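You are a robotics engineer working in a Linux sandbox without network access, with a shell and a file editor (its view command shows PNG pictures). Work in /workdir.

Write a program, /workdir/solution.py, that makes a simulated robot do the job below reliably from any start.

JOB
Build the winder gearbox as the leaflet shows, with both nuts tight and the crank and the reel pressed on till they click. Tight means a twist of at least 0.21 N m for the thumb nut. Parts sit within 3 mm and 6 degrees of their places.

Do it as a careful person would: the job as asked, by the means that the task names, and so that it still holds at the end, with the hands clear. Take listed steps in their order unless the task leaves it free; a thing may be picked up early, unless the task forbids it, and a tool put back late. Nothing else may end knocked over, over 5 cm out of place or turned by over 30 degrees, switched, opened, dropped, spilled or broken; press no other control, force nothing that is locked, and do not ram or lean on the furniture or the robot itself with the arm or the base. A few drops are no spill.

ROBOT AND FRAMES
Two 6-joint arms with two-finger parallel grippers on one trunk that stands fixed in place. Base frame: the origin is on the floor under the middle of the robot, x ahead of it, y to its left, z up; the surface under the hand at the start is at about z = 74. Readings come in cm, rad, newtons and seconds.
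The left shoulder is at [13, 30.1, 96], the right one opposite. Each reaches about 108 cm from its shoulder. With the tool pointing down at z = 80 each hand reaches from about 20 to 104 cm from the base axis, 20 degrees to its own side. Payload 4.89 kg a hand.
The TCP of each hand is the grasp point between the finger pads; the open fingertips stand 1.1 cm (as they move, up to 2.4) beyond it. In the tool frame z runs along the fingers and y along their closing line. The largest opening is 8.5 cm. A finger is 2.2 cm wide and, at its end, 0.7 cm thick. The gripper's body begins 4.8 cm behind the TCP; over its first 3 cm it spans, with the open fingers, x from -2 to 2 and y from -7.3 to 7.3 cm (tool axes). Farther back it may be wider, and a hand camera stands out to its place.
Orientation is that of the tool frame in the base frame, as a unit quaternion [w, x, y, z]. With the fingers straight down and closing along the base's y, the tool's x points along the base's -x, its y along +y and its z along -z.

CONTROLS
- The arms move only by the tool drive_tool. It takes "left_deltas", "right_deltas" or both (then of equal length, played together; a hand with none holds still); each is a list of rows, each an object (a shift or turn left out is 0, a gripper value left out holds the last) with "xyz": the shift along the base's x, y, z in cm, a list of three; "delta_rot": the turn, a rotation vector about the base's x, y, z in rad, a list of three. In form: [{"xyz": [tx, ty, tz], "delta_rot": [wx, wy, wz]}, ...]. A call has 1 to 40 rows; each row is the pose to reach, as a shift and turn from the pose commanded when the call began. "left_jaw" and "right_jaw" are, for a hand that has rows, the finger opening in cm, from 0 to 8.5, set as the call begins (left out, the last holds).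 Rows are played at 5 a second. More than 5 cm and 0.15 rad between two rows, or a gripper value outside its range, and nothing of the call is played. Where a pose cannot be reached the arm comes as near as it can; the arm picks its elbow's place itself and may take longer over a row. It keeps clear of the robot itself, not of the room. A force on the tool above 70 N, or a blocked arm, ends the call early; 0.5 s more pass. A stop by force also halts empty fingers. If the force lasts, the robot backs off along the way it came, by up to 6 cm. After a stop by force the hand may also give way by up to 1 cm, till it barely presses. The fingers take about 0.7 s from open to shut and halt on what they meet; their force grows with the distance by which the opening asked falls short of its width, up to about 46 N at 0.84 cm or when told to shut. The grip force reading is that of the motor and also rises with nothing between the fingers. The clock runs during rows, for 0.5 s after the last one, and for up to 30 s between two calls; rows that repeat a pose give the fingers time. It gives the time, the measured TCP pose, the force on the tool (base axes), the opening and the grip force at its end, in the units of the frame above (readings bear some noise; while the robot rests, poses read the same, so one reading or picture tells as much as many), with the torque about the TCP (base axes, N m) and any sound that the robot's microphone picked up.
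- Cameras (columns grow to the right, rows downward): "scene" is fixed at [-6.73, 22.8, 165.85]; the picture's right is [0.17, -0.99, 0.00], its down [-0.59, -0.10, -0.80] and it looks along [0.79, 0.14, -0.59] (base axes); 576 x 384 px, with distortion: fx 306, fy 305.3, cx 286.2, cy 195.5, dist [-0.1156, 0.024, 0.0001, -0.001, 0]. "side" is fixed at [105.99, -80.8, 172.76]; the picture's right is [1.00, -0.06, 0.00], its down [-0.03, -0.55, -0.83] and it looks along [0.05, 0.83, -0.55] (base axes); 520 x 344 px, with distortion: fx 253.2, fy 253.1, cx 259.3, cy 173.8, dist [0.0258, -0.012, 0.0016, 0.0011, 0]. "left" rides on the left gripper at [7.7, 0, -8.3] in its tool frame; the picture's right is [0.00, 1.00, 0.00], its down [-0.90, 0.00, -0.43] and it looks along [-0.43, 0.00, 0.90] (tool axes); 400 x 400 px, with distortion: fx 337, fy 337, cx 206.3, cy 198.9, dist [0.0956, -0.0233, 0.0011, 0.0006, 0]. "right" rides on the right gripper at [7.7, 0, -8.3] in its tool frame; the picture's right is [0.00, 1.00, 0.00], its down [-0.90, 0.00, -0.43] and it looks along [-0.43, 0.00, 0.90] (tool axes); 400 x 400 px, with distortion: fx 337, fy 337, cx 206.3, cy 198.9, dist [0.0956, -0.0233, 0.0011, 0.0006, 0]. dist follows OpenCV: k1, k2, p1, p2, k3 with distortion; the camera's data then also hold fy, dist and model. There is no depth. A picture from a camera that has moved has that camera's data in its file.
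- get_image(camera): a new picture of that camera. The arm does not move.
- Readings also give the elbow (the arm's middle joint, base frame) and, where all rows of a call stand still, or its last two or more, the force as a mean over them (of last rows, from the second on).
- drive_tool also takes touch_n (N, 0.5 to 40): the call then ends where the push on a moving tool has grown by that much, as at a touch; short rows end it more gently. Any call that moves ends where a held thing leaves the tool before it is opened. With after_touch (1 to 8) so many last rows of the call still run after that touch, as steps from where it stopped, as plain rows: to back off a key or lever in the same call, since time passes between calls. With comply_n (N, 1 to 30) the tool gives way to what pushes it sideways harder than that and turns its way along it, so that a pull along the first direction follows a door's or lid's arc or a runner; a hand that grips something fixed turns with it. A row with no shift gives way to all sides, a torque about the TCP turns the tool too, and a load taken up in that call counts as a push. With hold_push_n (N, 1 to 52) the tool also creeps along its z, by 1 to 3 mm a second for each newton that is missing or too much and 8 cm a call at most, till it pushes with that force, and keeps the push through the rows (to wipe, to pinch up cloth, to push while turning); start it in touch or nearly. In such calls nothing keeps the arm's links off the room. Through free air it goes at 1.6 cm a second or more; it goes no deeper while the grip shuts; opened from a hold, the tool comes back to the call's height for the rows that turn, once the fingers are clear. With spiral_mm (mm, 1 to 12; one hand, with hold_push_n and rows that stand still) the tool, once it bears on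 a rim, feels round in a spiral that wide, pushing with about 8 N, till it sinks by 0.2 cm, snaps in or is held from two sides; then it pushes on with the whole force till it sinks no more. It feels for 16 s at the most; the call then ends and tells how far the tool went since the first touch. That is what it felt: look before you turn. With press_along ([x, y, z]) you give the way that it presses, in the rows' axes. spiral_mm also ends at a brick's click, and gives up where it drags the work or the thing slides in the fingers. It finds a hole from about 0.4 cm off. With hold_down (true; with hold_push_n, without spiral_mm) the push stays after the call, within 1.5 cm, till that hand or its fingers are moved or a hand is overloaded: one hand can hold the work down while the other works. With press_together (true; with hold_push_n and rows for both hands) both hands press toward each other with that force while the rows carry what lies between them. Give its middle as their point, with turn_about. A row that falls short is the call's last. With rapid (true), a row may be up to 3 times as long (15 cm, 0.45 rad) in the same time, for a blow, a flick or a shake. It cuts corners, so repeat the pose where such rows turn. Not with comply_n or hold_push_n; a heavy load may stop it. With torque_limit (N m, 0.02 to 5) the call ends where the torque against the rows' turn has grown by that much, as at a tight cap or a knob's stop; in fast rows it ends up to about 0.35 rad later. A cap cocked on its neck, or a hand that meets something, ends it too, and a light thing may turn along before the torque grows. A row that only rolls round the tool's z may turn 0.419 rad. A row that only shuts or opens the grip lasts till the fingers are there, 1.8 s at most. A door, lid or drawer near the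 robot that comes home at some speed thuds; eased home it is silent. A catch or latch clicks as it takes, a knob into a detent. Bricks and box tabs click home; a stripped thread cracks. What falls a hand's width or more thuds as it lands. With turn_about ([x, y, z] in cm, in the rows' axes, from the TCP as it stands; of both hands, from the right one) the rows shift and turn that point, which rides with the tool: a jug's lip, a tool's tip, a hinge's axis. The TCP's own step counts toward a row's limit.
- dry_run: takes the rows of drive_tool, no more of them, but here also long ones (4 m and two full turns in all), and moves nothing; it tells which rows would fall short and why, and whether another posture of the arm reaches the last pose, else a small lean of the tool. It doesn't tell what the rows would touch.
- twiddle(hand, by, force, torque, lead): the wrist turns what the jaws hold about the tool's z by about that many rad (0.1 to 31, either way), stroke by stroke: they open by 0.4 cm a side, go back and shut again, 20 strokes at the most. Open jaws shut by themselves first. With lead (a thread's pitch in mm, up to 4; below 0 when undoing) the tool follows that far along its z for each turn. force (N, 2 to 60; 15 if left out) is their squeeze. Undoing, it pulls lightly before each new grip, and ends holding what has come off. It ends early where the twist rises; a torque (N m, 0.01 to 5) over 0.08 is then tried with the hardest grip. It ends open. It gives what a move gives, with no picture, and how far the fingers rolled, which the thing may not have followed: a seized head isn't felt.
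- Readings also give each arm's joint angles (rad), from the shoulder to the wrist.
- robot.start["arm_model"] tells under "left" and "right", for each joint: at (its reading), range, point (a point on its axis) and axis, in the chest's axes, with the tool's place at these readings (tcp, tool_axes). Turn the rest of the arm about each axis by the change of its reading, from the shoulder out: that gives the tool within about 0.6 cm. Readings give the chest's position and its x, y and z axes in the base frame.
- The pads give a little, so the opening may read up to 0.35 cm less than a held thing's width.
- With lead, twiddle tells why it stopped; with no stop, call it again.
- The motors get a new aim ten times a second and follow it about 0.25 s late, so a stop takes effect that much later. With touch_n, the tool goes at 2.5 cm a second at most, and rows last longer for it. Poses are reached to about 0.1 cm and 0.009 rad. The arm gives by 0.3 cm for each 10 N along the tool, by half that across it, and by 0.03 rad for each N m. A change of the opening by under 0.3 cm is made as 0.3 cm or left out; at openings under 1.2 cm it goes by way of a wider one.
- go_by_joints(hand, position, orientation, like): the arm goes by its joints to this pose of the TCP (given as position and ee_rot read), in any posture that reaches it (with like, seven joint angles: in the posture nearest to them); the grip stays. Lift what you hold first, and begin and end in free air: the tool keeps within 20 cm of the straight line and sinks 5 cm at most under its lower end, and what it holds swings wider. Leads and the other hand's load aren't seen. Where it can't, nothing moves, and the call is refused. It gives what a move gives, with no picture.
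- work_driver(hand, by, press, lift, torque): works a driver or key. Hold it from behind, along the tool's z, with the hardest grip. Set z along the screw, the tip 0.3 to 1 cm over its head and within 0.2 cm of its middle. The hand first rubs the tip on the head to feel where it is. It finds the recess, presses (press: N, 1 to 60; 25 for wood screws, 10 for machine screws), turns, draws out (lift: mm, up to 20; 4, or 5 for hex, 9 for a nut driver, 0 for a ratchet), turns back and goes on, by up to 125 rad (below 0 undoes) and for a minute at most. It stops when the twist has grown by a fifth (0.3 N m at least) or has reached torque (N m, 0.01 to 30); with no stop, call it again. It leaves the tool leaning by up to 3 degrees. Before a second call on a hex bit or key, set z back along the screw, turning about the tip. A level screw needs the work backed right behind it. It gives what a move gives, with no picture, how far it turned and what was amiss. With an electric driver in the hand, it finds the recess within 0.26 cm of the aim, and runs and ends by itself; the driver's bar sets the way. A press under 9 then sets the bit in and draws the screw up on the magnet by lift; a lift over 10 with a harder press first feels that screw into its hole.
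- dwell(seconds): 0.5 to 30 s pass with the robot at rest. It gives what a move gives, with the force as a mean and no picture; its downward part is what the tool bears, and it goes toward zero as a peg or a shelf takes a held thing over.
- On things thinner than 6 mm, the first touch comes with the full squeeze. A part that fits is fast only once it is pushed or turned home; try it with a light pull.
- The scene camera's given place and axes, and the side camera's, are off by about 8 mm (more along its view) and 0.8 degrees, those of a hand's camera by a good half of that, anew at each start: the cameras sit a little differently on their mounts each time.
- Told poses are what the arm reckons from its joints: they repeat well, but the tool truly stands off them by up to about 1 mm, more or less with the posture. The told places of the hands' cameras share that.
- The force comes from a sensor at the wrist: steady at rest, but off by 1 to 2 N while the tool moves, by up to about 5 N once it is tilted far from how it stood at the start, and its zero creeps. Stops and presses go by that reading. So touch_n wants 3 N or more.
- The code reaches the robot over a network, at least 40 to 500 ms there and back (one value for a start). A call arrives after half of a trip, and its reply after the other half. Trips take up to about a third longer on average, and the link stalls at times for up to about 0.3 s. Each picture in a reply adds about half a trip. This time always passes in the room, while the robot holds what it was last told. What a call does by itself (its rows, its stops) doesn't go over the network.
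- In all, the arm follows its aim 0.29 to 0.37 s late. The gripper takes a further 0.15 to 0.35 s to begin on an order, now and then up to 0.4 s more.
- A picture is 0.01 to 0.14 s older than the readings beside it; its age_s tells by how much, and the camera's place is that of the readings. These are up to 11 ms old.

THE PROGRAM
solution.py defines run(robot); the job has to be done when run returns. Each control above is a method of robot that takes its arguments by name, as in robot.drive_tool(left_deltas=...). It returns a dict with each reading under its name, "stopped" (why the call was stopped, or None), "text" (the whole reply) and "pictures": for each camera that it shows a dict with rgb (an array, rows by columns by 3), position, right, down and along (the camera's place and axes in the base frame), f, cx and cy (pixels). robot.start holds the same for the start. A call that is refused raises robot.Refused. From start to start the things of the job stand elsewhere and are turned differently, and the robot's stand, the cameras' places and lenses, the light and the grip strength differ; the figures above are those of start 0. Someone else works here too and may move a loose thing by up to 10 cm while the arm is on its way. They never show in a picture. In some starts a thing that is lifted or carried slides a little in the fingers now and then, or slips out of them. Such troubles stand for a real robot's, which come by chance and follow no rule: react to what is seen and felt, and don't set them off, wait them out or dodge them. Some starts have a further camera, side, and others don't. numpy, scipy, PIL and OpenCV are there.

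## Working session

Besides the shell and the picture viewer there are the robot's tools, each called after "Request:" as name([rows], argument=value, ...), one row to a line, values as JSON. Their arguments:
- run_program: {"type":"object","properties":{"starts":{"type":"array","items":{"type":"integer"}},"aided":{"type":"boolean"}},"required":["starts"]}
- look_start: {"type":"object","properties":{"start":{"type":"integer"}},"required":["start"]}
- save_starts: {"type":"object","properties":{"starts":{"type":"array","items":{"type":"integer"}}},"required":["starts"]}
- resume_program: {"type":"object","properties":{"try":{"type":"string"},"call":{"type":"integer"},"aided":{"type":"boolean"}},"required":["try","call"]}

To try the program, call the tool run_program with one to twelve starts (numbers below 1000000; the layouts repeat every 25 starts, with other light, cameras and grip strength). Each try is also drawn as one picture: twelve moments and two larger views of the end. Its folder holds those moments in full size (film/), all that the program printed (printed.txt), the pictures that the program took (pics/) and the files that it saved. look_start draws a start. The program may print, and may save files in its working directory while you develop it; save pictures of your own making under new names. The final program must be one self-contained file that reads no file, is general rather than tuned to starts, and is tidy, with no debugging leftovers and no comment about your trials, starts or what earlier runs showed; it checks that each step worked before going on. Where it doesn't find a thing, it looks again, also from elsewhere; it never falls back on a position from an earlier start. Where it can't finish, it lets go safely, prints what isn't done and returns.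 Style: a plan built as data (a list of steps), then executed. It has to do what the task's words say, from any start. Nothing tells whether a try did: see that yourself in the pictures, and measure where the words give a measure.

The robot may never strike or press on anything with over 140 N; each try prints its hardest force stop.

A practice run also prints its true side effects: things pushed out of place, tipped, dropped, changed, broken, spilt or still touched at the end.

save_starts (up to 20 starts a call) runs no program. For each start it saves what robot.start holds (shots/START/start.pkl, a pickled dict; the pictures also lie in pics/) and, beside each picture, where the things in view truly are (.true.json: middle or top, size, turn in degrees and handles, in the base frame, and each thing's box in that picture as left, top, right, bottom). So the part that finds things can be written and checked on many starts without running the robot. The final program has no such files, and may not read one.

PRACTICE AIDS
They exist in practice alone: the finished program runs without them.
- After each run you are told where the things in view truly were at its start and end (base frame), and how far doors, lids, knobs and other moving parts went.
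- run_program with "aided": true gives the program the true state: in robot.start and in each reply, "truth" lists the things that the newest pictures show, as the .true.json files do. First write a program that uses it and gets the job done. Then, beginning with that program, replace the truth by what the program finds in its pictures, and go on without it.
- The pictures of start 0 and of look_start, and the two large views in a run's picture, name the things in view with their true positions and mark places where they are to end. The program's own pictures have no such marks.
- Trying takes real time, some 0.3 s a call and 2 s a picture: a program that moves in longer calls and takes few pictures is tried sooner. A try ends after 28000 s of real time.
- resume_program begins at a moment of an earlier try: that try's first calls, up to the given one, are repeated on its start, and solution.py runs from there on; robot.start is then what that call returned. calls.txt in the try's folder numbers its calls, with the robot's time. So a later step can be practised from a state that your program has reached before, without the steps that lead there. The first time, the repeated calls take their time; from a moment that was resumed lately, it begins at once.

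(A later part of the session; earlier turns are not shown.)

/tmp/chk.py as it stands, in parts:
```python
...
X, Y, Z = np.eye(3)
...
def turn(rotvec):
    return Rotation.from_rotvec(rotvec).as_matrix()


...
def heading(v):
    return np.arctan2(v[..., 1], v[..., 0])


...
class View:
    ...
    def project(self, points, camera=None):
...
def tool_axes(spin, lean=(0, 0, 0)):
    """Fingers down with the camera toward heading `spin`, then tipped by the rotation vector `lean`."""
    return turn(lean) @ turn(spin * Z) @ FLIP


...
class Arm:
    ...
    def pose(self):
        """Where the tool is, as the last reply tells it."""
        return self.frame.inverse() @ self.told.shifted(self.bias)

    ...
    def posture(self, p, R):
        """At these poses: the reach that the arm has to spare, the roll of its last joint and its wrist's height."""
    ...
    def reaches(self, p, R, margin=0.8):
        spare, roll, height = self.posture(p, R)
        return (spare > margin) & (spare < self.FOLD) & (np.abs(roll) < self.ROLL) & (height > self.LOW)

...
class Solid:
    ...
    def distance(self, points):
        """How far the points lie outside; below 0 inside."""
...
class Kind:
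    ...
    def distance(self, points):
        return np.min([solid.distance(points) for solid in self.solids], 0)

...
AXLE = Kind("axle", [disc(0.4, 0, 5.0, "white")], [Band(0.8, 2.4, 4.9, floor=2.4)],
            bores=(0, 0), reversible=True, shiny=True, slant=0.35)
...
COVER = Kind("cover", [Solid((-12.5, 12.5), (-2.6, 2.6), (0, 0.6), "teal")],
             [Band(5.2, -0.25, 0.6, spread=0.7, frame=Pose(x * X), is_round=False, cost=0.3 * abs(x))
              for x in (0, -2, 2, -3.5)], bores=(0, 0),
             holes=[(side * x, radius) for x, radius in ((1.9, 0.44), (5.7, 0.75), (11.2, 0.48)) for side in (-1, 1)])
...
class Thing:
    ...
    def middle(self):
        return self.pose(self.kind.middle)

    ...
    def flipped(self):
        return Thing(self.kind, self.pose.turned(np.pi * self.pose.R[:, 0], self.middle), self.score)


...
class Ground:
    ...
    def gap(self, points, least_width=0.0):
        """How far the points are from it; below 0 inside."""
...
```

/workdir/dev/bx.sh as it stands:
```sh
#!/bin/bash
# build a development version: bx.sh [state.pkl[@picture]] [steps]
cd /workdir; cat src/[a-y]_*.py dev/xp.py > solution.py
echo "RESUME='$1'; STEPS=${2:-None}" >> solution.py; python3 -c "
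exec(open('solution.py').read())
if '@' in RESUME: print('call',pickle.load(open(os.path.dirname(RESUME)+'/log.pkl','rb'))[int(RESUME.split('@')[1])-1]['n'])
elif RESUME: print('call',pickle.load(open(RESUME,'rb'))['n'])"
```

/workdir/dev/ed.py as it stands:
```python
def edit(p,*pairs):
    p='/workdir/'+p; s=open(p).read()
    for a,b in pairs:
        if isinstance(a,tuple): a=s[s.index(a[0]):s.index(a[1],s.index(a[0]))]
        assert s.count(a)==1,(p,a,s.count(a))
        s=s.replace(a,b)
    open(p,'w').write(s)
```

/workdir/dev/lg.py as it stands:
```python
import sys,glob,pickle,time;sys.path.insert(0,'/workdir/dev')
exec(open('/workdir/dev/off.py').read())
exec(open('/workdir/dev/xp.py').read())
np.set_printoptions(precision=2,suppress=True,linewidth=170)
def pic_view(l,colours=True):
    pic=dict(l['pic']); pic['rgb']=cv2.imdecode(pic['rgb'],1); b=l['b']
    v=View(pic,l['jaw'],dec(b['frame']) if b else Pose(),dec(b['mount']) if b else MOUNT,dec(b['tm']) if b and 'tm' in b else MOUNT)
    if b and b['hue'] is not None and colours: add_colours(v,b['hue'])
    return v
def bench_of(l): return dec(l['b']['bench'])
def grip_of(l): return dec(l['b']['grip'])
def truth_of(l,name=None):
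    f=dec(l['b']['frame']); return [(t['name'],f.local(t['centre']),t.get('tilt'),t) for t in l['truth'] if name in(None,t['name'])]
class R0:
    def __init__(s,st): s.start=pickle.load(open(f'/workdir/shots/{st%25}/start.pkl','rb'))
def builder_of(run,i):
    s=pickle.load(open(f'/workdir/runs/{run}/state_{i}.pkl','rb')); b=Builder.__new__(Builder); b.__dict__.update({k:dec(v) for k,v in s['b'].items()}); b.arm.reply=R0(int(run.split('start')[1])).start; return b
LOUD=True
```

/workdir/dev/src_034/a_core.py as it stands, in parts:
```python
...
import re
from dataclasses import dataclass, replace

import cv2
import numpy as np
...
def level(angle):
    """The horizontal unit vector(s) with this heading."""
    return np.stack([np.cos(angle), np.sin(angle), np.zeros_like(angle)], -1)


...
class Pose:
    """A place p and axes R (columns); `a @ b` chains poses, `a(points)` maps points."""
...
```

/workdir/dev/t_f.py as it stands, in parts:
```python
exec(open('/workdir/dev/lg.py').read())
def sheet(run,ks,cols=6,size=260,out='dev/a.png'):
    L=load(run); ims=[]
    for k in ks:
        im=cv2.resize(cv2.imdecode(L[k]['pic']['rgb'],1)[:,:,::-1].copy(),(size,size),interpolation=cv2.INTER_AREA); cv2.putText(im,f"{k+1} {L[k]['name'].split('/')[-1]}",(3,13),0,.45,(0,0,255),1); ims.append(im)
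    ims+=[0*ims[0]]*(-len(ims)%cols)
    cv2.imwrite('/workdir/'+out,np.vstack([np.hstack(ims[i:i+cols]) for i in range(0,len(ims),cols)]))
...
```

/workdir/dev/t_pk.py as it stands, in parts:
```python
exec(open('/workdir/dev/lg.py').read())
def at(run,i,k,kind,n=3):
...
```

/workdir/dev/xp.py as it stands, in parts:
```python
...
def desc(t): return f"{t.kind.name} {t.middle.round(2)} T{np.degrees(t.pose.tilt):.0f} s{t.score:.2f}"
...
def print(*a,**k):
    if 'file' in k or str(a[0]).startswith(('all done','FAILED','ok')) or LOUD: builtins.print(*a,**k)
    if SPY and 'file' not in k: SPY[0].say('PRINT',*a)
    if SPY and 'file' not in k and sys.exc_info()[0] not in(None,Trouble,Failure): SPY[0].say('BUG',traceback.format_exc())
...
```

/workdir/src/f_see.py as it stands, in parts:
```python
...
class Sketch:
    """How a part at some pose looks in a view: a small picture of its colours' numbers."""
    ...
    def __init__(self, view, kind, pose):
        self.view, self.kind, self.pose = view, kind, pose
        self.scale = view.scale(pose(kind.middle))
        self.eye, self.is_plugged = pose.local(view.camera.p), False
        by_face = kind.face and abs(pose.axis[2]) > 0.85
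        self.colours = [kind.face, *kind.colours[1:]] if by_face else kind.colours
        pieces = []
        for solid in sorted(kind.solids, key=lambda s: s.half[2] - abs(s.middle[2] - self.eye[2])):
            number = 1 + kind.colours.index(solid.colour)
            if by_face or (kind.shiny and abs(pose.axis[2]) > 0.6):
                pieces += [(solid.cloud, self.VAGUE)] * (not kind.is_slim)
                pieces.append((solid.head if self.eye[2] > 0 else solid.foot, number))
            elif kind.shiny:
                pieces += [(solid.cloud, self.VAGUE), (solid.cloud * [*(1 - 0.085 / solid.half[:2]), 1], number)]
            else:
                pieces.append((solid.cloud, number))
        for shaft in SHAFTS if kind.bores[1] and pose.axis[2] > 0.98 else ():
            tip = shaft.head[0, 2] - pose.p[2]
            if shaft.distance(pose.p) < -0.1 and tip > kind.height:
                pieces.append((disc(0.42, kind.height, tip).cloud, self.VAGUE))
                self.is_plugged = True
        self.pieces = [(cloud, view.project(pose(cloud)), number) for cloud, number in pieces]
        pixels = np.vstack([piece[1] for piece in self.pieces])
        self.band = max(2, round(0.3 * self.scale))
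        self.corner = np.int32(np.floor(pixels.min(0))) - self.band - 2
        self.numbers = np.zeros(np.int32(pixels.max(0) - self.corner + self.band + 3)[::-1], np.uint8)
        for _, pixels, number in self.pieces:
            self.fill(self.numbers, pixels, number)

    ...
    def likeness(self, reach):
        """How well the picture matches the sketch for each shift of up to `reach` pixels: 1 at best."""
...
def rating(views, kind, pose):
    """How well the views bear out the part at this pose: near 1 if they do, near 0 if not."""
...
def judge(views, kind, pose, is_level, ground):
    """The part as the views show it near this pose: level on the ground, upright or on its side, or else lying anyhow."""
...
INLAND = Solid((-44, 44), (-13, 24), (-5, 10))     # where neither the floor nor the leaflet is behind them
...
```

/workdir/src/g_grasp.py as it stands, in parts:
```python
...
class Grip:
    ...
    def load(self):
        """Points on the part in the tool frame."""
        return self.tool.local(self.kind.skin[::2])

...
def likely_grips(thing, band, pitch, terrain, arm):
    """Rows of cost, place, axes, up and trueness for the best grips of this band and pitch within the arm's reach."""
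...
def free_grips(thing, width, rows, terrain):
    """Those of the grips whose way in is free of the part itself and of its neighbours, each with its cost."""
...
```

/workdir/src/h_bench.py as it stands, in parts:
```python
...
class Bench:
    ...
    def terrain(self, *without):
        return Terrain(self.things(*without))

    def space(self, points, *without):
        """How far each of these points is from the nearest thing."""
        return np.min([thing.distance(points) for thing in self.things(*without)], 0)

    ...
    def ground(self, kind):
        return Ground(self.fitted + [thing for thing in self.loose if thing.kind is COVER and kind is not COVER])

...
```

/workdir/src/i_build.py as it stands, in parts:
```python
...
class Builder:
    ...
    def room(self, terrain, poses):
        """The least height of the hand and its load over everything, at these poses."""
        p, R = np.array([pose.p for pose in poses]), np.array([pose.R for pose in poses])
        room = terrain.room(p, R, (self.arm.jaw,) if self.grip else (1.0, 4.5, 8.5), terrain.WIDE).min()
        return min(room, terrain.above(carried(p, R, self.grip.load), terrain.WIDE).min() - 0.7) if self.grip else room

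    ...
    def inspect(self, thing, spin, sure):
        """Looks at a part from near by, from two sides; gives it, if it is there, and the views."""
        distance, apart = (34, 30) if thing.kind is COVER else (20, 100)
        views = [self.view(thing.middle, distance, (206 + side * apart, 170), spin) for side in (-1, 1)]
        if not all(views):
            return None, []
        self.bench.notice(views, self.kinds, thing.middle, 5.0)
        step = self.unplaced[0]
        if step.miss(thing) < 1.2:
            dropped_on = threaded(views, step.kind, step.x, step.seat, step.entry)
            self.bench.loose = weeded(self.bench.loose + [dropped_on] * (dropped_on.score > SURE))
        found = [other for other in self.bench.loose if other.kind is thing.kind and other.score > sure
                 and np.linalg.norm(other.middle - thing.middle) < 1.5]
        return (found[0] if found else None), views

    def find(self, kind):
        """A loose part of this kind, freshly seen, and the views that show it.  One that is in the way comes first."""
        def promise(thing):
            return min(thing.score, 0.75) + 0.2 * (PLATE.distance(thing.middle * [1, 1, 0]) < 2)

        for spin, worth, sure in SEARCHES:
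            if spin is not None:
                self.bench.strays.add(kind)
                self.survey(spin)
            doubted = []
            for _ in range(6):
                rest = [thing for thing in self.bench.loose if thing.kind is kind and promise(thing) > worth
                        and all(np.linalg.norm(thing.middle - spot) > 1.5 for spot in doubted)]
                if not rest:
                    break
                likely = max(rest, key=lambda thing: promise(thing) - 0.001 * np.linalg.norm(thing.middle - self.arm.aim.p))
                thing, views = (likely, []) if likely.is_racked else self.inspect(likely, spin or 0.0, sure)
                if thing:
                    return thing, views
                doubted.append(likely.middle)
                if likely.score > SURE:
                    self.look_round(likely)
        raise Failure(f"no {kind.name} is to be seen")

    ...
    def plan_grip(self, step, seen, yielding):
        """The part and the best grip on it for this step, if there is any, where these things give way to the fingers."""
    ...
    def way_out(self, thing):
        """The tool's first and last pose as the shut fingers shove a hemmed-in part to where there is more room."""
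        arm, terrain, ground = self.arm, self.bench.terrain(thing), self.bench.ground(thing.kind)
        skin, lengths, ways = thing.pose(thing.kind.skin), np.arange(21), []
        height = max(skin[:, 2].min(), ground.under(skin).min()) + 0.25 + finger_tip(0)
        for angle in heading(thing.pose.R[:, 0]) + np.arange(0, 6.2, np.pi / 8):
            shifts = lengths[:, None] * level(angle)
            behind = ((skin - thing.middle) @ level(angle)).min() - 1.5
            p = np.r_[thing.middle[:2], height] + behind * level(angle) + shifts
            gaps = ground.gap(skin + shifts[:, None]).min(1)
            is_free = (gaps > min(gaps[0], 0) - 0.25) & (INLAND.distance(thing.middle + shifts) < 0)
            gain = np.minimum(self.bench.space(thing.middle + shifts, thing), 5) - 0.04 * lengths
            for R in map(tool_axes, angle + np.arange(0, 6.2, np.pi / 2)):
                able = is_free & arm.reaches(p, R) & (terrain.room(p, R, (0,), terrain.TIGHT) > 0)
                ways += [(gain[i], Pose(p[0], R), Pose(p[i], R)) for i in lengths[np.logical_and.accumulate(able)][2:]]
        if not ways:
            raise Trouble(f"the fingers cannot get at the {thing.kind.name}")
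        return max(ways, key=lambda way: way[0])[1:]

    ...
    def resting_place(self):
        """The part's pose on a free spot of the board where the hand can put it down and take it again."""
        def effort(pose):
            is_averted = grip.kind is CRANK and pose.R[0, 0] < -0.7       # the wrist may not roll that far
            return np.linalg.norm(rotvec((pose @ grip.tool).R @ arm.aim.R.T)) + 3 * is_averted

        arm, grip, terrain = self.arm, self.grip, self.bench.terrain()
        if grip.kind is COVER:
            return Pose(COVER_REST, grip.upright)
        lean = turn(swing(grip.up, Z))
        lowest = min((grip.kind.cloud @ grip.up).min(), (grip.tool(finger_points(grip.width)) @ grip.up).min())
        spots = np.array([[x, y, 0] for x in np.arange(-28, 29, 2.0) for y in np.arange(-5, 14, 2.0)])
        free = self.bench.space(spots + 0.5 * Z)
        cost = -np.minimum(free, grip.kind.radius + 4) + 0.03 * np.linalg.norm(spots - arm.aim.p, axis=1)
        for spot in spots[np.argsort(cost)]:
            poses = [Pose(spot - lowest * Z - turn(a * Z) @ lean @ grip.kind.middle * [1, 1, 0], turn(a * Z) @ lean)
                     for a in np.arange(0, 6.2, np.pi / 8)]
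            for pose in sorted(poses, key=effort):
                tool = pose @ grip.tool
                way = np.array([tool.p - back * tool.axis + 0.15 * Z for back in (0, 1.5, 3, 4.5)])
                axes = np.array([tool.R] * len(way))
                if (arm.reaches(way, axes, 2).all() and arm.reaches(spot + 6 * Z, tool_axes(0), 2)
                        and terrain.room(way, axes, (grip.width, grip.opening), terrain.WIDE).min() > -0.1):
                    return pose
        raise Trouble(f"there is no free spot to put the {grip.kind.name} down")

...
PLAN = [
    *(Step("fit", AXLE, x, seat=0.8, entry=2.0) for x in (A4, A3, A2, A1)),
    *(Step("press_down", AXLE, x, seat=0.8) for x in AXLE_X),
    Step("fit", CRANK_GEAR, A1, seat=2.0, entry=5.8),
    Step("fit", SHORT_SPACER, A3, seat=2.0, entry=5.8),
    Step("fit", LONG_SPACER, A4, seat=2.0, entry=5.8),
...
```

```bash
cd /workdir && python3 - <<'E'
exec(open('dev/ed.py').read())
edit('src/i_build.py',
(('''        found = [other for other in self.bench.loose if other.kind is thing.kind''','''    def find(self'''),
'''        found = {other: np.linalg.norm(other.middle - thing.middle)
                 for other in self.bench.loose if other.kind is thing.kind and other.score > sure}
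        return min((other for other in found if found[other] < 3), key=found.get, default=None), views

'''),
(('''            behind = ((skin - thing.middle)''','''        if not ways:'''),
'''            behind = np.r_[thing.middle[:2], height] + (((skin - thing.middle) @ level(angle)).min() - 1.5) * level(angle)
            gaps = ground.gap(skin + shifts[:, None]).min(1)
            is_free = (gaps > min(gaps[0], 0) - 0.25) & (INLAND.distance(thing.middle + shifts) < 0)
            gain = np.minimum(self.bench.space(thing.middle + shifts, thing), 5) - 0.04 * lengths
            for aside, spin in product((0, -0.6, 0.6), np.arange(0, 6.2, np.pi / 2)):
                p, R = behind + aside * level(angle + np.pi / 2) + shifts, tool_axes(angle + spin)
                able = np.logical_and.accumulate(is_free & arm.reaches(p, R) & (terrain.room(p, R, (0,), terrain.TIGHT) > 0))
                ways += [(gain[i] - abs(aside), Pose(p[0], R), Pose(p[i], R)) for i in lengths[able][2:]]
'''))
edit('src/a_core.py',('from dataclasses import dataclass, replace\n','from dataclasses import dataclass, replace\nfrom itertools import product\n'))
E
python3 - <<'E'
__name__='x'
exec(open('/workdir/dev/t_pk.py').read())
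at('034_start178',1,22,AXLE,4); at('029_start155',17,105,COVER,4); at('029_start168',3,42,AXLE,4)
E
bash dev/bx.sh /workdir/runs/034_start178/state_1.pkl@22 "[1,2]"
```

```text
034_start178 axle [-6.92  8.94  0.4 ] T90 s0.72 [-6.77  8.75  0.29] 1
  take axle [-6.92  8.94  0.4 ] T90 s0.66 tool [-6.92  8.04  2.21] axis [ 0.  0. -1.] closing [ 1. -0. -0.] w 5.25 7.05 rough True true False jost 0.0
   cpu 3
  take axle [-6.92  8.94  0.4 ] T90 s0.66 tool [-6.92  8.04  2.21] axis [ 0.  0. -1.] closing [-1.  0.  0.] w 5.25 7.05 rough True true False jost 0.0
   cpu 2
  take axle [-6.92  8.94  0.4 ] T90 s0.66 tool [-6.92  8.04  2.21] axis [ 0.  0. -1.] closing [ 1. -0. -0.] w 5.25 7.05 rough True true False jost 0.0
   cpu 2
   the fingers cannot get at the axle
   cpu 0
029_start155 cover [0.02 7.96 0.96] T17 s0.87 [0.04 7.98 1.02] 1
  take cover [0.02 7.96 0.96] T17 s0.66 tool [0.02 7.96 2.77] axis [-0. -0. -1.] closing [-0. -1. -0.] w 5.25 7.05 rough True true False jost 0.0
   cpu 1
  take cover [0.02 7.96 0.96] T17 s0.66 tool [0.02 7.96 2.77] axis [-0. -0. -1.] closing [0. 1. 0.] w 5.25 7.05 rough True true False jost 0.0
   cpu 1
  take cover [0.02 7.96 0.96] T17 s0.66 tool [-0.37  8.34  2.73] axis [ 0.21 -0.21 -0.96] closing [-0.39 -0.91  0.11] w 6.0 7.8 rough True true False jost 0.0
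   cpu 1
  shove [(array([-13.98,   8.21,   2.67]), np.float64(-0.02)), (array([-11.98,   8.17,   2.67]), np.float64(-0.02))]
   the cover has had to be shoved to where the fingers can get at it
   cpu 0
029_start168 axle [-1.79  8.08  0.4 ] T90 s0.75 [-1.87  7.82  0.29] 1
  take axle [-1.79  8.08  0.4 ] T90 s0.66 tool [-1.79  7.18  2.21] axis [-0. -0. -1.] closing [ 1. -0.  0.] w 5.25 7.05 rough True true False jost 0.0
   cpu 3
  take axle [-1.79  8.08  0.4 ] T90 s0.66 tool [-1.79  7.18  2.21] axis [-0. -0. -1.] closing [-1.  0. -0.] w 5.25 7.05 rough True true False jost 0.0
   cpu 3
  take axle [-1.79  8.08  0.4 ] T90 s0.66 tool [-1.79  7.18  2.21] axis [-0. -0. -1.] closing [ 1. -0.  0.] w 5.25 7.05 rough True true False jost 0.0
   cpu 3
  shove [(array([2.23, 7.6 , 2.67]), np.float64(-3.11)), (array([-11.77,   7.19,   2.67]), np.float64(-3.11))]
   the axle has had to be shoved to where the fingers can get at it
   cpu 0
```

```bash
cd /workdir && sed -i 's/product((0, -0.6, 0.6), np.arange/product((0, -0.85, 0.85), np.arange/' src/i_build.py && python3 - <<'E'
__name__='x'
exec(open('/workdir/dev/t_pk.py').read())
at('034_start178',1,22,AXLE,4)
E
bash dev/bx.sh /workdir/runs/034_start178/state_1.pkl@22 "[1,2]"
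```

```text
034_start178 axle [-6.92  8.94  0.4 ] T90 s0.72 [-6.77  8.75  0.29] 1
  take axle [-6.92  8.94  0.4 ] T90 s0.66 tool [-6.92  8.04  2.21] axis [ 0.  0. -1.] closing [ 1. -0. -0.] w 5.25 7.05 rough True true False jost 0.0
   cpu 3
  take axle [-6.92  8.94  0.4 ] T90 s0.66 tool [-6.92  8.04  2.21] axis [ 0.  0. -1.] closing [-1.  0.  0.] w 5.25 7.05 rough True true False jost 0.0
   cpu 3
  take axle [-6.92  8.94  0.4 ] T90 s0.66 tool [-6.92  8.04  2.21] axis [ 0.  0. -1.] closing [ 1. -0. -0.] w 5.25 7.05 rough True true False jost 0.0
   cpu 3
  shove [(array([-7.24,  6.01,  2.67]), np.float64(1.17)), (array([-6.46,  7.85,  2.67]), np.float64(1.17))]
   the axle has had to be shoved to where the fingers can get at it
   cpu 0
```

```bash
cd /workdir && python3 - <<'E'
exec(open('dev/ed.py').read())
edit('src/i_build.py',('for i in lengths[able][2:]]','for i in lengths[able & (gain > gain[0] + 0.2)]]'))
E
python3 - <<'E'
__name__='x'
exec(open('/workdir/dev/t_pk.py').read())
at('034_start178',1,22,AXLE,4); at('029_start155',17,105,COVER,4);
E
bash dev/bx.sh /workdir/runs/034_start178/state_1.pkl@22 "[1,2]"
```

```text
034_start178 axle [-6.92  8.94  0.4 ] T90 s0.72 [-6.77  8.75  0.29] 1
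  take axle [-6.92  8.94  0.4 ] T90 s0.66 tool [-6.92  8.04  2.21] axis [ 0.  0. -1.] closing [ 1. -0. -0.] w 5.25 7.05 rough True true False jost 0.0
   cpu 3
  take axle [-6.92  8.94  0.4 ] T90 s0.66 tool [-6.92  8.04  2.21] axis [ 0.  0. -1.] closing [-1.  0.  0.] w 5.25 7.05 rough True true False jost 0.0
   cpu 3
  take axle [-6.92  8.94  0.4 ] T90 s0.66 tool [-6.92  8.04  2.21] axis [ 0.  0. -1.] closing [ 1. -0. -0.] w 5.25 7.05 rough True true False jost 0.0
   cpu 3
   the fingers cannot get at the axle
   cpu 0
029_start155 cover [0.02 7.96 0.96] T17 s0.87 [0.04 7.98 1.02] 2
  take cover [0.02 7.96 0.96] T17 s0.66 tool [0.02 7.96 2.77] axis [-0. -0. -1.] closing [-0. -1. -0.] w 5.25 7.05 rough True true False jost 0.0
   cpu 1
  take cover [0.02 7.96 0.96] T17 s0.66 tool [0.02 7.96 2.77] axis [-0. -0. -1.] closing [0. 1. 0.] w 5.25 7.05 rough True true False jost 0.0
   cpu 1
  take cover [0.02 7.96 0.96] T17 s0.66 tool [-0.37  8.34  2.73] axis [ 0.21 -0.21 -0.96] closing [-0.39 -0.91  0.11] w 6.0 7.8 rough True true False jost 0.0
   cpu 1
   the fingers cannot get at the cover
   cpu 1
```

```bash
cd /workdir && bash dev/bx.sh /workdir/runs/034_start178/state_1.pkl@22 "[1,2]"
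```

```text
(no output)
```

```bash
cd /workdir && sed -i "s/print('call'/builtins.print('call'/g" dev/bx.sh && bash dev/bx.sh /workdir/runs/034_start178/state_1.pkl@22 "[1,2]"; sed -n 76,82p runs/034_start178/calls.txt | cut -c1-120
```

```text
call 79
76 165.1 s drive_tool
77 165.3 s get_image
78 167.8 s drive_tool
79 167.9 s get_image
80 177.1 s drive_tool
81 177.2 s get_image
82 178.3 s drive_tool
```

Request:
resume_program(try="034_start178", call=79, aided=true)

```text
start 178: the program ran to its end; ended at 605 s after 220 calls; force stops 0; side effects: none; picture: runs/035_start178/film.png
truly, at the start (base frame, cm): crank gear middle [83.7, 40.7, 77.5], turned -77.0 degrees; long spacer middle [55.4, 28.8, 74.7], turned 43.0 degrees; double gear middle [90.5, 38.5, 76.0], turned 40.0 degrees; double gear middle [98.0, 53.6, 75.7], turned -42.0 degrees; reel gear middle [85.3, 58.7, 76.2], turned -2.0 degrees; short spacer middle [67.3, 34.4, 75.5], turned 17.0 degrees; metal pillar middle [53.3, 6.6, 76.5], turned 8.0 degrees; metal pillar middle [44.2, 6.1, 74.9], turned 132.0 degrees; acrylic cover middle [81.0, 20.9, 76.5], turned -135.0 degrees; thumb nut middle [59.3, 31.4, 75.2], turned -179.0 degrees; thumb nut middle [72.1, 38.5, 75.7], turned 10.0 degrees; crank middle [53.1, -2.3, 75.0], turned 10.0 degrees; take-up reel middle [70.9, 3.3, 76.1], turned 90.0 degrees; address label middle [52.5, -10.8, 81.5], turned -135.0 degrees; label feeder middle [55.9, -14.2, 77.7], turned -135.0 degrees; gearbox base middle [72.5, 29.3, 78.6], turned -135.0 degrees
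truly, at the end (base frame, cm): steel axle middle [71.1, 28.0, 78.3], turned -90.0 degrees; steel axle middle [73.8, 30.7, 78.3], turned 4.0 degrees; steel axle middle [68.4, 25.3, 78.3], turned -90.0 degrees; crank gear middle [83.7, 40.7, 77.5], turned -77.0 degrees; double gear middle [90.5, 38.5, 76.0], turned 40.0 degrees; double gear middle [98.0, 53.6, 75.7], turned -42.0 degrees; reel gear middle [85.3, 58.7, 76.2], turned -2.0 degrees; short spacer middle [67.3, 34.4, 75.5], turned 17.0 degrees; metal pillar middle [53.3, 6.6, 76.5], turned 8.0 degrees; metal pillar middle [44.2, 6.1, 74.9], turned 132.0 degrees; acrylic cover middle [81.0, 20.9, 76.5], turned -135.0 degrees; thumb nut middle [59.3, 31.4, 75.2], turned -179.0 degrees; thumb nut middle [72.1, 38.5, 75.7], turned 10.0 degrees; crank middle [53.1, -2.3, 75.0], turned 10.0 degrees; take-up reel middle [70.9, 3.3, 76.1], turned 90.0 degrees; gearbox base middle [72.5, 29.3, 78.6], turned -135.0 degrees
all done 605
```

```bash
cd /workdir && grep -v "^  File\|^    " runs/035_start178/trace.txt | sed 's/survey cpu \([0-9]*\).*CLUTTER.*/survey cpu \1/' | cut -c1-190
```

```text
[81 t169 p1] STEP 1 fit the axle at x = +1.9 cm
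[85 t174 p3]   inspect axle [-6.74  8.98  0.4 ] T90 s0.76 -> axle [-6.71  8.91  0.4 ] T90 s0.70 truth-est [-0.06 -0.16 -0.11] T90
[91 t191 p4]   picked w4.99 pitch90 rest90 true0 rough1 open2.1 tip[0.29 0.94 2.49]
[101 t210 p6]   inspect axle [-23.98  -3.03   0.41] T90 s1.00 -> axle [-24.02  -2.87   0.4 ] T90 s0.70 truth-est [ 0.14 -0.13 -0.11] T90
[107 t224 p7]   picked w0.77 pitch70 rest0 true0 rough0 open1.8 tip[-0.06 -0.04  3.61]
[118 t253 p9]   inspect axle [-22.06  -4.99   2.51] T0 s1.00 -> None truth-est [ 0.09 -0.06 -0.12] T180
[120 t256 p10]   look_round axle [-22.06  -4.99   2.51] T0 s1.00 -> axle [-29.15  13.5    2.5 ] T0 s1.00 truth-est [ 0.03 -0.09 -0.11] T0; axle [-15.21   7.27   0.4 ] T90 s0.71 truth-est [ 0
[126 t270 p11]   picked w0.77 pitch20 rest0 true1 rough0 open1.8 tip[-0.2   0.28  2.75]
[129 t274 p12]   held truth-est [ 0.07 -0.08 -0.11] T1
[131 t278 p12]   down? h-seat 0.97 xy [ 0.06 -0.01] F[-0.1 -1.6  1.9] w0.77 | stopped in row 7 (left hand): the force on the tool changed by a
[132 t281 p12]   ! drive_tool the left tool went since the first touch: [-0.11, 0.04, -1.02] stopped in row 3 (left hand): it sank and bears again, or is held from two sides
[133 t282 p12]   push 15 4 [ 1.95 -0.06  0.85] the left tool went since the first touch: [-0.11, 0.04, -1.02] stopped in row 3 (left hand): it sank and bears again, or is held from two sides
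[133 t282 p12]   down? h-seat 0.05 xy [ 0.05 -0.06] F[ 0.2 -0.8  0.4] w0.77 | 
[137 t287 p13]   left truth-est [ 0.1  -0.15 -0.11] T0
[137 t287 p13] STEP 2 fit the axle at x = -1.9 cm
[142 t294 p15]   inspect axle [-15.21   7.27   0.4 ] T90 s0.71 -> axle [-15.15   7.22   0.4 ] T90 s0.68 truth-est [ 0.24 -0.24 -0.11] T90
[148 t305 p16]   picked w0.77 pitch90 rest90 true0 rough0 open1.8 tip[ 0.14 -0.05  3.56]
[158 t321 p18]   inspect axle [-25.99   1.02   0.43] T90 s1.00 -> axle [-25.97   0.86   0.4 ] T90 s0.68 truth-est [ 0.24 -0.18 -0.11] T90
[164 t331 p19]   picked w0.77 pitch90 rest90 true0 rough0 open1.8 tip[0.19 0.02 3.68]
[174 t346 p21]   inspect axle [-26.03   0.96   0.4 ] T90 s1.00 -> axle [-26.     1.01   0.4 ] T90 s0.67 truth-est [ 0.27 -0.18 -0.11] T90
[180 t356 p22]   picked w0.77 pitch90 rest90 true0 rough0 open1.8 tip[0.3  0.01 4.59]
[190 t372 p24]   inspect axle [-26.04   1.     0.38] T90 s1.00 -> axle [-25.92   0.98   0.4 ] T90 s0.68 truth-est [ 0.26 -0.23 -0.11] T90
[196 t383 p25]   picked w0.77 pitch90 rest90 true0 rough0 open1.8 tip[ 0.15 -0.    3.66]
[202 t394 p25] PRINT fit the axle at x = -1.9 cm: the axle will not stand upright
[202 t394 p25]   RECOVER [-27.08   1.5    5.65] F[-0.3 -0.4 -0.5] w2.55 | 
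[209 t403 p27]   inspect axle [-26.     1.06   0.38] T90 s1.00 -> axle [-25.95   1.13   0.4 ] T90 s0.67 truth-est [ 0.23 -0.17 -0.11] T90
[216 t419 p28]   picked w0.77 pitch80 rest90 true0 rough0 open1.8 tip[0.2  0.   4.25]
[227 t439 p30]   inspect axle [-25.97   0.97   0.38] T90 s1.00 -> axle [-26.11   1.05   0.4 ] T90 s0.67 truth-est [ 0.18 -0.16 -0.11] T90
[233 t451 p31]   picked w0.77 pitch70 rest0 true0 rough0 open1.8 tip[-0.02 -0.02  3.82]
[244 t476 p33]   inspect axle [20.07 -1.06  2.03] T0 s1.00 -> None truth-est [ 0.1  -0.14  0.37] T0
[246 t479 p34]   look_round axle [20.07 -1.06  2.03] T0 s1.00 -> axle [-7.91 15.28  0.4 ] T90 s0.71 truth-est [  9.91 -15.43   2.79] T0; axle [20.12 -1.09  2.5 ] T0 s0.68 truth-est [ 0.05 -0
[250 t489 p36]   inspect axle [-7.91 15.28  0.4 ] T90 s0.71 -> None 
[252 t492 p37]   look_round axle [-7.91 15.28  0.4 ] T90 s0.71 -> axle [20.12 -1.09  2.5 ] T0 s0.68 ; axle [-21.98  -4.93   2.5 ] T0 s0.56 
[268 t518 p45]   survey cpu 38
[272 t554 p47]   inspect axle [20.12 -1.08  2.5 ] T0 s0.68 -> None truth-est [ 0.05 -0.13 -0.11] T0
[274 t557 p48]   look_round axle [20.12 -1.08  2.5 ] T0 s0.68 -> axle [20.11 -1.1   2.5 ] T0 s0.61 truth-est [ 0.06 -0.1  -0.11] T0; axle [-41.21  13.12  -0.6 ] T90 s0.56 truth-est [ 43.21 -
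[278 t568 p50]   inspect axle [-41.21  13.12  -0.6 ] T90 s0.56 -> None 
[282 t578 p52]   inspect axle [-21.98  -4.97   2.5 ] T0 s0.52 -> axle [-22.    -5.06   2.5 ] T0 s0.66 truth-est [ 0.03  0.02 -0.11] T180
[288 t588 p53]   picked w0.79 pitch0 rest0 true1 rough0 open1.8 tip[-0.05  0.02  2.69]
[291 t592 p54]   held truth-est [-0.06 -0.11 -0.14] T180
[293 t596 p54]   down? h-seat 1.02 xy [ 0.05 -0.01] F[-0.2 -0.8 -0.5] w0.79 | stopped in row 7 (left hand): the force on the tool changed by a
[294 t599 p54]   ! drive_tool the left tool went since the first touch: [-0.03, 0.03, -1.01] stopped in row 3 (left hand): it sank and bears again, or is held from two sides
[294 t599 p54]   push 15 4 [-1.86 -0.03  0.82] the left tool went since the first touch: [-0.03, 0.03, -1.01] stopped in row 3 (left hand): it sank and bears again, or is held from two sides
[294 t599 p54]   down? h-seat 0.02 xy [ 0.04 -0.03] F[ 0.7 -1.7  1.6] w0.77 | the left tool went since the first touch: [-0.03, 0.03, -1.01] s
[298 t603 p55]   left truth-est [ 0.08 -0.15 -0.11] T180
[299 t605 p55] PRINT all done 605
```

```bash
cd /workdir && python3 - <<'E'
exec(open('dev/lg.py').read())
L=pickle.load(open('runs/035_start178/log.pkl','rb'))
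ims=[];ms=[]
for k,c in ((8,(-22,-5,2.5)),(9,(-22,-5,2.5)),(32,(20.1,-1.1,2.5)),(33,(20.1,-1.1,2.5)),(51,(-22,-5,2.5)),(52,(-22,-5,2.5))):
    v=pic_view(L[k-1]); px=v.project(np.array(c)+1.0*Z)
    ims.append(cv2.resize(cv2.getRectSubPix(np.uint8(v.rgb[...,::-1]),(100,100),tuple(px)),None,fx=2,fy=2))
    ms.append(cv2.resize(cv2.getRectSubPix(np.uint8(255*v.colours['white']),(100,100),tuple(px)),None,fx=2,fy=2)[...,None].repeat(3,-1))
cv2.imwrite('dev/a.png',np.vstack([np.hstack(ims),np.hstack(ms)]))
for ks,c in (((8,9),(-22.06,-4.99,0)),((32,33),(20.07,-1.06,0)),((51,52),(-22.0,-5,0))):
    V=[pic_view(L[k-1]) for k in ks]; B=bench_of(L[ks[1]-1])
    t=judge(V,AXLE,Pose(c),True,B.ground(AXLE)); print(desc(t),[round(rating([v],AXLE,t.pose),2) for v in V],[round(Sketch(v,AXLE,t.pose).likeness(0)[0,0],2) for v in V],[desc(x) for x in bench_of(L[ks[1]]).loose if x.kind is AXLE])
E
```

```text
axle [-22.    -5.05   2.5 ] T0 s0.65 [0.75, 0.45] [np.float32(0.77), np.float32(0.56)] ['axle [-29.15  13.5    2.5 ] T0 s1.00', 'axle [-7.91 15.28  0.4 ] T90 s0.71', 'axle [-8.83 14.02  2.2 ] T90 s0.65', 'axle [-22.    -5.05   2.5 ] T0 s0.65', 'axle [-15.4   7.3   0.4] T90 s0.63']
axle [20.04 -1.16  2.5 ] T0 s0.60 [0.67, 0.44] [np.float32(0.74), np.float32(0.54)] ['axle [-7.91 15.28  0.4 ] T90 s0.71', 'axle [-8.83 14.02  2.2 ] T90 s0.65', 'axle [20.04 -1.17  2.5 ] T0 s0.61', 'axle [-21.98  -4.93   2.5 ] T0 s0.56']
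axle [-22.    -5.06   2.5 ] T0 s0.66 [0.73, 0.5] [np.float32(0.76), np.float32(0.57)] ['axle [-22.    -5.06   2.5 ] T0 s0.66', 'axle [20.11 -1.1   2.5 ] T0 s0.61']
```

View /workdir/dev/a.png

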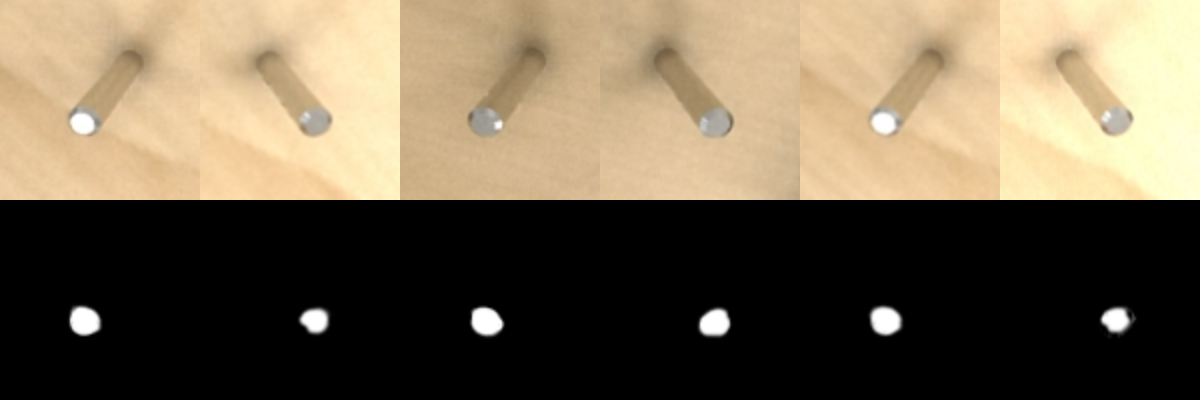

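```bash
cd /workdir && python3 - <<'E'
exec(open('dev/lg.py').read())
src=open('src/f_see.py').read()
old="pieces.append((solid.head if self.eye[2] > 0 else solid.foot, number))"
cases=[]
L=pickle.load(open('runs/035_start178/log.pkl','rb'))
for ks,c in (((8,9),(-22.06,-4.99,0)),((32,33),(20.07,-1.06,0)),((51,52),(-22.0,-5,0)),((46,47),(20.07,-1.06,0)),((10,),(-22.06,-4.99,0)),((34,),(20.07,-1.06,0))):
    cases.append(([pic_view(L[k-1]) for k in ks],bench_of(L[ks[-1]-1]),c))
L=pickle.load(open('runs/034_start183/log.pkl','rb'))
for k in (24,26,34): cases.append(([pic_view(L[k-1])],bench_of(L[k-1]),(-28.3,12.9,1.2)))
# other runs: standing axles in inspect pairs
for f in sorted(glob.glob('runs/03[34]*/log.pkl')+glob.glob('runs/029*/log.pkl')):
    L=pickle.load(open(f,'rb'))
    for k in range(1,len(L)):
        if L[k]['name'].endswith('inspect') and L[k-1]['name'].endswith('inspect') and L[k]['step']<4:
            for t in bench_of(L[k]).loose:
                if t.kind is AXLE and t.score==1 and not t.is_racked and t.pose.tilt<0.1: cases.append(([pic_view(L[k-1]),pic_view(L[k])],bench_of(L[k]),t.pose.p))
for sh in (1,0.92,0.85,0.78):
    exec(src.replace(old,f"pieces.append(((solid.head if self.eye[2] > 0 else solid.foot)*([{sh},{sh},1] if kind.is_slim else 1), number))"))
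    print(sh,[round(judge(V,AXLE,Pose(c),True,B.ground(AXLE)).score,2) for V,B,c in cases])
E
```

```text
1 [0.65, 0.6, 0.66, 0.62, 0.57, 0.68, 0.54, 0.73, 0.68, 0.63, 0.71, 0.73, 0.71, 0.72, 0.69, 0.74, 0.76, 0.72, 0.72, 0.71, 0.68, 0.68, 0.71, 0.73, 0.72, 0.69, 0.69, 0.72]
0.92 [0.73, 0.68, 0.76, 0.68, 0.69, 0.78, 0.56, 0.75, 0.73, 0.68, 0.76, 0.76, 0.76, 0.75, 0.72, 0.79, 0.82, 0.76, 0.75, 0.74, 0.74, 0.71, 0.73, 0.78, 0.74, 0.74, 0.7, 0.74]
0.85 [0.73, 0.67, 0.75, 0.69, 0.76, 0.82, 0.57, 0.75, 0.73, 0.67, 0.77, 0.76, 0.74, 0.73, 0.72, 0.79, 0.8, 0.76, 0.74, 0.72, 0.75, 0.72, 0.71, 0.76, 0.69, 0.74, 0.68, 0.73]
0.78 [0.73, 0.63, 0.72, 0.67, 0.8, 0.8, 0.61, 0.7, 0.69, 0.71, 0.75, 0.73, 0.67, 0.67, 0.68, 0.74, 0.73, 0.73, 0.72, 0.68, 0.72, 0.69, 0.7, 0.73, 0.68, 0.71, 0.66, 0.7]
```

```bash
cd /workdir && python3 - <<'E'
exec(open('dev/lg.py').read())
for run in ('035_start178','034_start199','034_start183'):
    b=builder_of(run,2); b.tried=[]; b.bench.loose=[]; b.bench.clutter=[]; print(run,b.arm.hub)
    for x,y in ((-26,1),(-20,-4),(-18,6),(18,-4),(20,6),(26,1)):
        row=[]
        for a in np.arange(0,3.1,np.pi/6):
            R=turn(a*Z)@turn(np.pi/2*Y); t=Thing(AXLE,Pose([x,y,0.4]-R@AXLE.middle,R))
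            th,g=b.plan_grip(PLAN[2],t,[]); row.append(int(g.up[2]>0.99) if g else -1)
        print(' ',x,y,'spare',round(float(b.arm.posture(np.array([x,y,2.5]),tool_axes(0))[0]),1),row)
E
```

```text
035_start178 [ 38.19 -56.08  20.89]
  -26 1 spare 6.6 [1, 1, 1, 1, 1, 1]
  -20 -4 spare 14.5 [1, 1, 1, 1, 1, 1]
  -18 6 spare 8.8 [1, 1, 1, 0, 1, 1]
  18 -4 spare 37.1 [1, 1, 1, 1, 1, 1]
  20 6 spare 28.1 [1, 1, 1, 1, 1, 1]
  26 1 spare 34.5 [1, 1, 1, 1, 1, 1]
034_start199 [65.94 11.69 21.03]
  -26 1 spare -0.1 [1, 1, 1, 0, 1, 1]
  -20 -4 spare 5.2 [1, 1, 1, 1, 1, 1]
  -18 6 spare 8.4 [0, 1, 1, 1, 1, 1]
  18 -4 spare 42.7 [1, 1, 1, 1, 1, 1]
  20 6 spare 46.9 [1, 1, 1, 1, 1, 1]
  26 1 spare 52.0 [0, 1, 1, 1, 1, 1]
034_start183 [ 37.98 -60.95  21.01]
  -26 1 spare 3.5 [1, 1, 1, 1, 1, 1]
  -20 -4 spare 11.3 [1, 1, 1, 1, 1, 1]
  -18 6 spare 5.3 [0, 1, 1, 0, 1, 1]
  18 -4 spare 32.5 [1, 1, 1, 1, 1, 1]
  20 6 spare 23.4 [1, 1, 1, 1, 1, 1]
  26 1 spare 29.7 [1, 1, 1, 1, 1, 1]
```

```bash
cd /workdir && python3 - <<'E'
exec(open('dev/lg.py').read())
run='035_start178'
L=pickle.load(open(f'runs/{run}/log.pkl','rb'))
b=builder_of(run,2); b.tried=[]; b.bench=bench_of(L[18])
print([desc(t) for t in b.bench.loose]); print([(t.pose.p,t.kind.solids[0].half) for t in b.bench.clutter])
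t=[t for t in b.bench.loose if t.kind is AXLE and t.middle[0]<-25][0]; print(t.pose.axis)
ter=b.bench.terrain(t)
for w in (t,t.flipped()):
  for pitch in (-70,-60,50,90,-90):
    rows=likely_grips(w,AXLE.bands[0],np.radians(pitch),ter,b.arm)
    fg=free_grips(w,0.8,rows[:300],ter) if rows else []
    print(pitch,len(rows),len(fg),min([c for c,g in fg],default=None))
  R=w.pose.R@tool_axes(0,np.radians(-70)*Y)
  for s in (0,np.pi):
    R=w.pose.R@turn((s+heading(Z@w.pose.R))*Z)@tool_axes(0,np.radians(-70)*Y); print('  ',R[:,2],b.arm.posture(w.middle-2.4*R[:,2],R))
E
```

```text
['cover [ 0.  12.   1.5] T0 s1.00', 'thumb nut [-6.15 -6.82  0.75] T0 s0.96', 'long spacer [ 12.44 -11.69  -0.32] T90 s0.91', 'thumb nut [  7.89 -10.72   0.37] T54 s0.90', 'pillar [29.59  2.52  1.55] T0 s0.89', 'short spacer [ 20.65 -10.89  -0.5 ] T0 s0.88', 'short spacer [ 0.12 -7.19  0.5 ] T0 s0.86', 'crank [36.02  8.47  0.23] T121 s0.85', 'crank gear [-16.01  -0.1    2.52] T0 s0.84', 'double gear [-35.05   0.8    0.93] T19 s0.84', 'reel gear [-29.9  -11.69   0.98] T16 s0.82', 'reel [19.41 17.52  1.1 ] T0 s0.82', 'pillar [36.44 -3.55 -0.08] T90 s0.77', 'double gear [-19.24   6.27   1.  ] T0 s0.74', 'axle [-7.91 15.28  0.4 ] T90 s0.71', 'axle [-25.97   0.86   0.4 ] T90 s0.66', 'axle [-8.83 14.02  2.2 ] T90 s0.65', 'pillar [-37.9   12.96   0.84] T34 s0.59', 'double gear [-40.61  22.11   0.  ] T0 s0.58', 'thumb nut [19.96 14.51  1.03] T27 s0.58', 'thumb nut [21.68 15.76  0.99] T42 s0.56', 'axle [-21.98  -4.93   2.5 ] T0 s0.56', 'thumb nut [-5.34 27.05  0.43] T106 s0.53', 'thumb nut [ 2.11 26.37  0.36] T81 s0.51', 'short spacer [-40.58  12.62  -0.27] T40 s0.51', 'thumb nut [-37.36  14.27   0.04] T37 s0.51', 'thumb nut [-15.46  26.82   0.46] T74 s0.48']
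[(array([44.25, 19.5 ,  0.  ]), array([6.4 , 7.65, 4.  ])), (array([-43.  ,  15.25,   0.  ]), array([1.15, 0.9 , 1.54])), (array([-12.75,  24.75,   0.  ]), array([1.15, 2.15, 1.69])), (array([-9.5, 25. ,  0. ]), array([0.9 , 0.9 , 1.54]))]
[-0.93  0.37  0.  ]
-70 0 0 None
-60 0 0 None
50 0 0 None
90 32 85 9.765703065591609
-90 0 0 None
   [ 0.32 -0.13  0.94] (np.float64(-29.44429625818303), np.float64(0.15723185262405978), np.float64(-21.217812117287735))
   [ 0.32 -0.13 -0.94] (np.float64(-2.701967240465919), np.float64(2.9843608009657334), np.float64(28.773835308522575))
-70 4 0 None
-60 4 0 None
50 0 0 None
90 2 0 None
-90 22 42 9.765989733144922
   [-0.32  0.13  0.94] (np.float64(-16.78538500042508), np.float64(-2.9466867699219), np.float64(-27.951266716361133))
   [-0.32  0.13 -0.94] (np.float64(15.011270582706459), np.float64(-0.19490588366789377), np.float64(22.040380709449177))
```

```bash
cd /workdir && python3 - <<'E'
exec(open('dev/ed.py').read())
edit('src/f_see.py',('''                pieces += [(solid.cloud, self.VAGUE)] * (not kind.is_slim)
                pieces.append((solid.head if self.eye[2] > 0 else solid.foot, number))
''','''                end = solid.head if self.eye[2] > 0 else solid.foot
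                pieces += [(end * [0.9, 0.9, 1], number)] if kind.is_slim else [(solid.cloud, self.VAGUE), (end, number)]
'''))
edit('src/i_build.py',('''        for spot in spots[np.argsort(cost)]:
''','''        cost += sum(np.linalg.norm(spots - tried.p, axis=1) < 8 for tried in self.tried[1:])      # a change of place may help
        for spot in spots[np.argsort(cost)]:
'''))
E
bash dev/bx.sh /workdir/runs/034_start194/state_10.pkl@48 "[10]"
```

```text
call 207
```

Request:
resume_program(try="034_start194", call=207, aided=true)

```text
start 194: the program ran to its end; ended at 536 s after 60 calls; force stops 0; side effects: none; picture: runs/036_start194/film.png
truly, at the start (base frame, cm): crank gear middle [64.4, 38.5, 76.9], turned -44.0 degrees; short spacer middle [56.2, 7.7, 75.5], turned 177.0 degrees; long spacer middle [54.4, 26.6, 75.0], turned -167.0 degrees; double gear middle [90.8, 47.7, 76.0], turned -139.0 degrees; double gear middle [81.8, 54.2, 75.7], turned 54.0 degrees; reel gear middle [93.0, 63.0, 76.5], turned 143.0 degrees; short spacer middle [58.6, 5.6, 75.5], turned -25.0 degrees; metal pillar middle [67.7, 33.4, 76.5], turned -157.0 degrees; metal pillar middle [54.4, 17.4, 76.5], turned 89.0 degrees; acrylic cover middle [84.5, 24.4, 76.5], turned -135.0 degrees; thumb nut middle [49.4, 8.6, 74.8], turned -170.0 degrees; thumb nut middle [62.0, 29.2, 75.7], turned 139.0 degrees; crank middle [56.5, 22.3, 75.9], turned -122.0 degrees; take-up reel middle [75.0, 0.9, 75.1], turned -5.0 degrees; address label middle [56.1, -7.3, 81.5], turned -135.0 degrees; label feeder middle [59.5, -10.7, 77.7], turned -135.0 degrees
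truly, at the end (base frame, cm): steel axle middle [77.3, 34.2, 78.3], turned -90.0 degrees; steel axle middle [74.6, 31.5, 78.3], turned -90.0 degrees; steel axle middle [72.0, 28.8, 78.3], turned -90.0 degrees; crank gear middle [80.0, 36.9, 79.5], turned 0.0 degrees; short spacer middle [74.6, 31.5, 77.5], turned -150.0 degrees; long spacer middle [72.0, 28.8, 78.0], turned -105.0 degrees; double gear middle [90.8, 47.7, 76.0], turned -139.0 degrees; double gear middle [81.8, 54.2, 75.7], turned 54.0 degrees; reel gear middle [93.0, 63.0, 76.5], turned 143.0 degrees; metal pillar middle [62.5, 18.2, 76.5], turned -146.0 degrees; metal pillar middle [54.5, 17.4, 76.5], turned 89.0 degrees; acrylic cover middle [84.5, 24.4, 76.5], turned -135.0 degrees; thumb nut middle [49.4, 8.6, 74.8], turned -170.0 degrees; thumb nut middle [61.9, 29.3, 75.7], turned 139.0 degrees; crank middle [56.5, 22.3, 75.9], turned -122.0 degrees; take-up reel middle [75.0, 0.9, 75.1], turned -5.0 degrees
all done 536
```

```bash
cd /workdir; bash dev/bx.sh /workdir/runs/034_start199/state_8.pkl@40 "[8,9]"
```

```text
call 175
```

Request:
resume_program(try="034_start199", call=175, aided=true)

```text
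start 199: the program ran to its end; ended at 526 s after 92 calls; force stops 0; side effects: none; picture: runs/037_start199/film.png
truly, at the start (base frame, cm): steel axle middle [93.2, -44.0, 77.5], turned -180.0 degrees; steel axle middle [89.2, -44.0, 77.5], turned -180.0 degrees; crank gear middle [84.5, -23.8, 77.5], turned 4.0 degrees; long spacer middle [39.1, -25.4, 76.0], turned 162.0 degrees; double gear middle [91.7, -21.1, 76.0], turned 90.0 degrees; double gear middle [94.6, -33.3, 76.0], turned -90.0 degrees; reel gear middle [101.9, -22.4, 76.5], turned -82.0 degrees; metal pillar middle [35.5, -33.4, 74.9], turned -90.0 degrees; metal pillar middle [39.4, -21.0, 76.5], turned -179.0 degrees; acrylic cover middle [72.0, -42.5, 76.5], turned -180.0 degrees; thumb nut middle [50.1, -19.6, 75.2], turned -73.0 degrees; thumb nut middle [56.6, -32.1, 75.7], turned 98.0 degrees; crank middle [44.2, -24.0, 75.9], turned -76.0 degrees; take-up reel middle [66.1, -50.2, 75.7], turned 107.0 degrees; gearbox leaflet middle [75.3, -70.8, 87.3], turned -180.0 degrees; address label middle [29.5, -44.8, 81.5], turned -180.0 degrees
truly, at the end (base frame, cm): steel axle middle [73.9, -30.5, 78.3], turned 131.0 degrees; steel axle middle [70.1, -30.5, 78.3], turned -165.0 degrees; steel axle middle [66.3, -30.5, 78.3], turned -165.0 degrees; crank gear middle [77.7, -30.5, 79.5], turned 20.0 degrees; short spacer middle [70.2, -30.5, 77.5], turned 158.0 degrees; long spacer middle [39.1, -25.4, 76.0], turned 162.0 degrees; double gear middle [91.7, -21.1, 76.0], turned 90.0 degrees; double gear middle [94.8, -33.1, 76.0], turned -90.0 degrees; reel gear middle [101.9, -22.4, 76.5], turned -82.0 degrees; short spacer middle [60.5, -23.3, 75.5], turned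 42.0 degrees; metal pillar middle [35.5, -33.4, 74.9], turned -90.0 degrees; metal pillar middle [39.4, -21.0, 76.5], turned -179.0 degrees; acrylic cover middle [72.0, -42.5, 76.5], turned -180.0 degrees; thumb nut middle [50.1, -19.6, 75.2], turned -73.0 degrees; thumb nut middle [56.6, -32.1, 75.7], turned 98.0 degrees; crank middle [44.2, -24.0, 75.9], turned -76.0 degrees
all done 526
```

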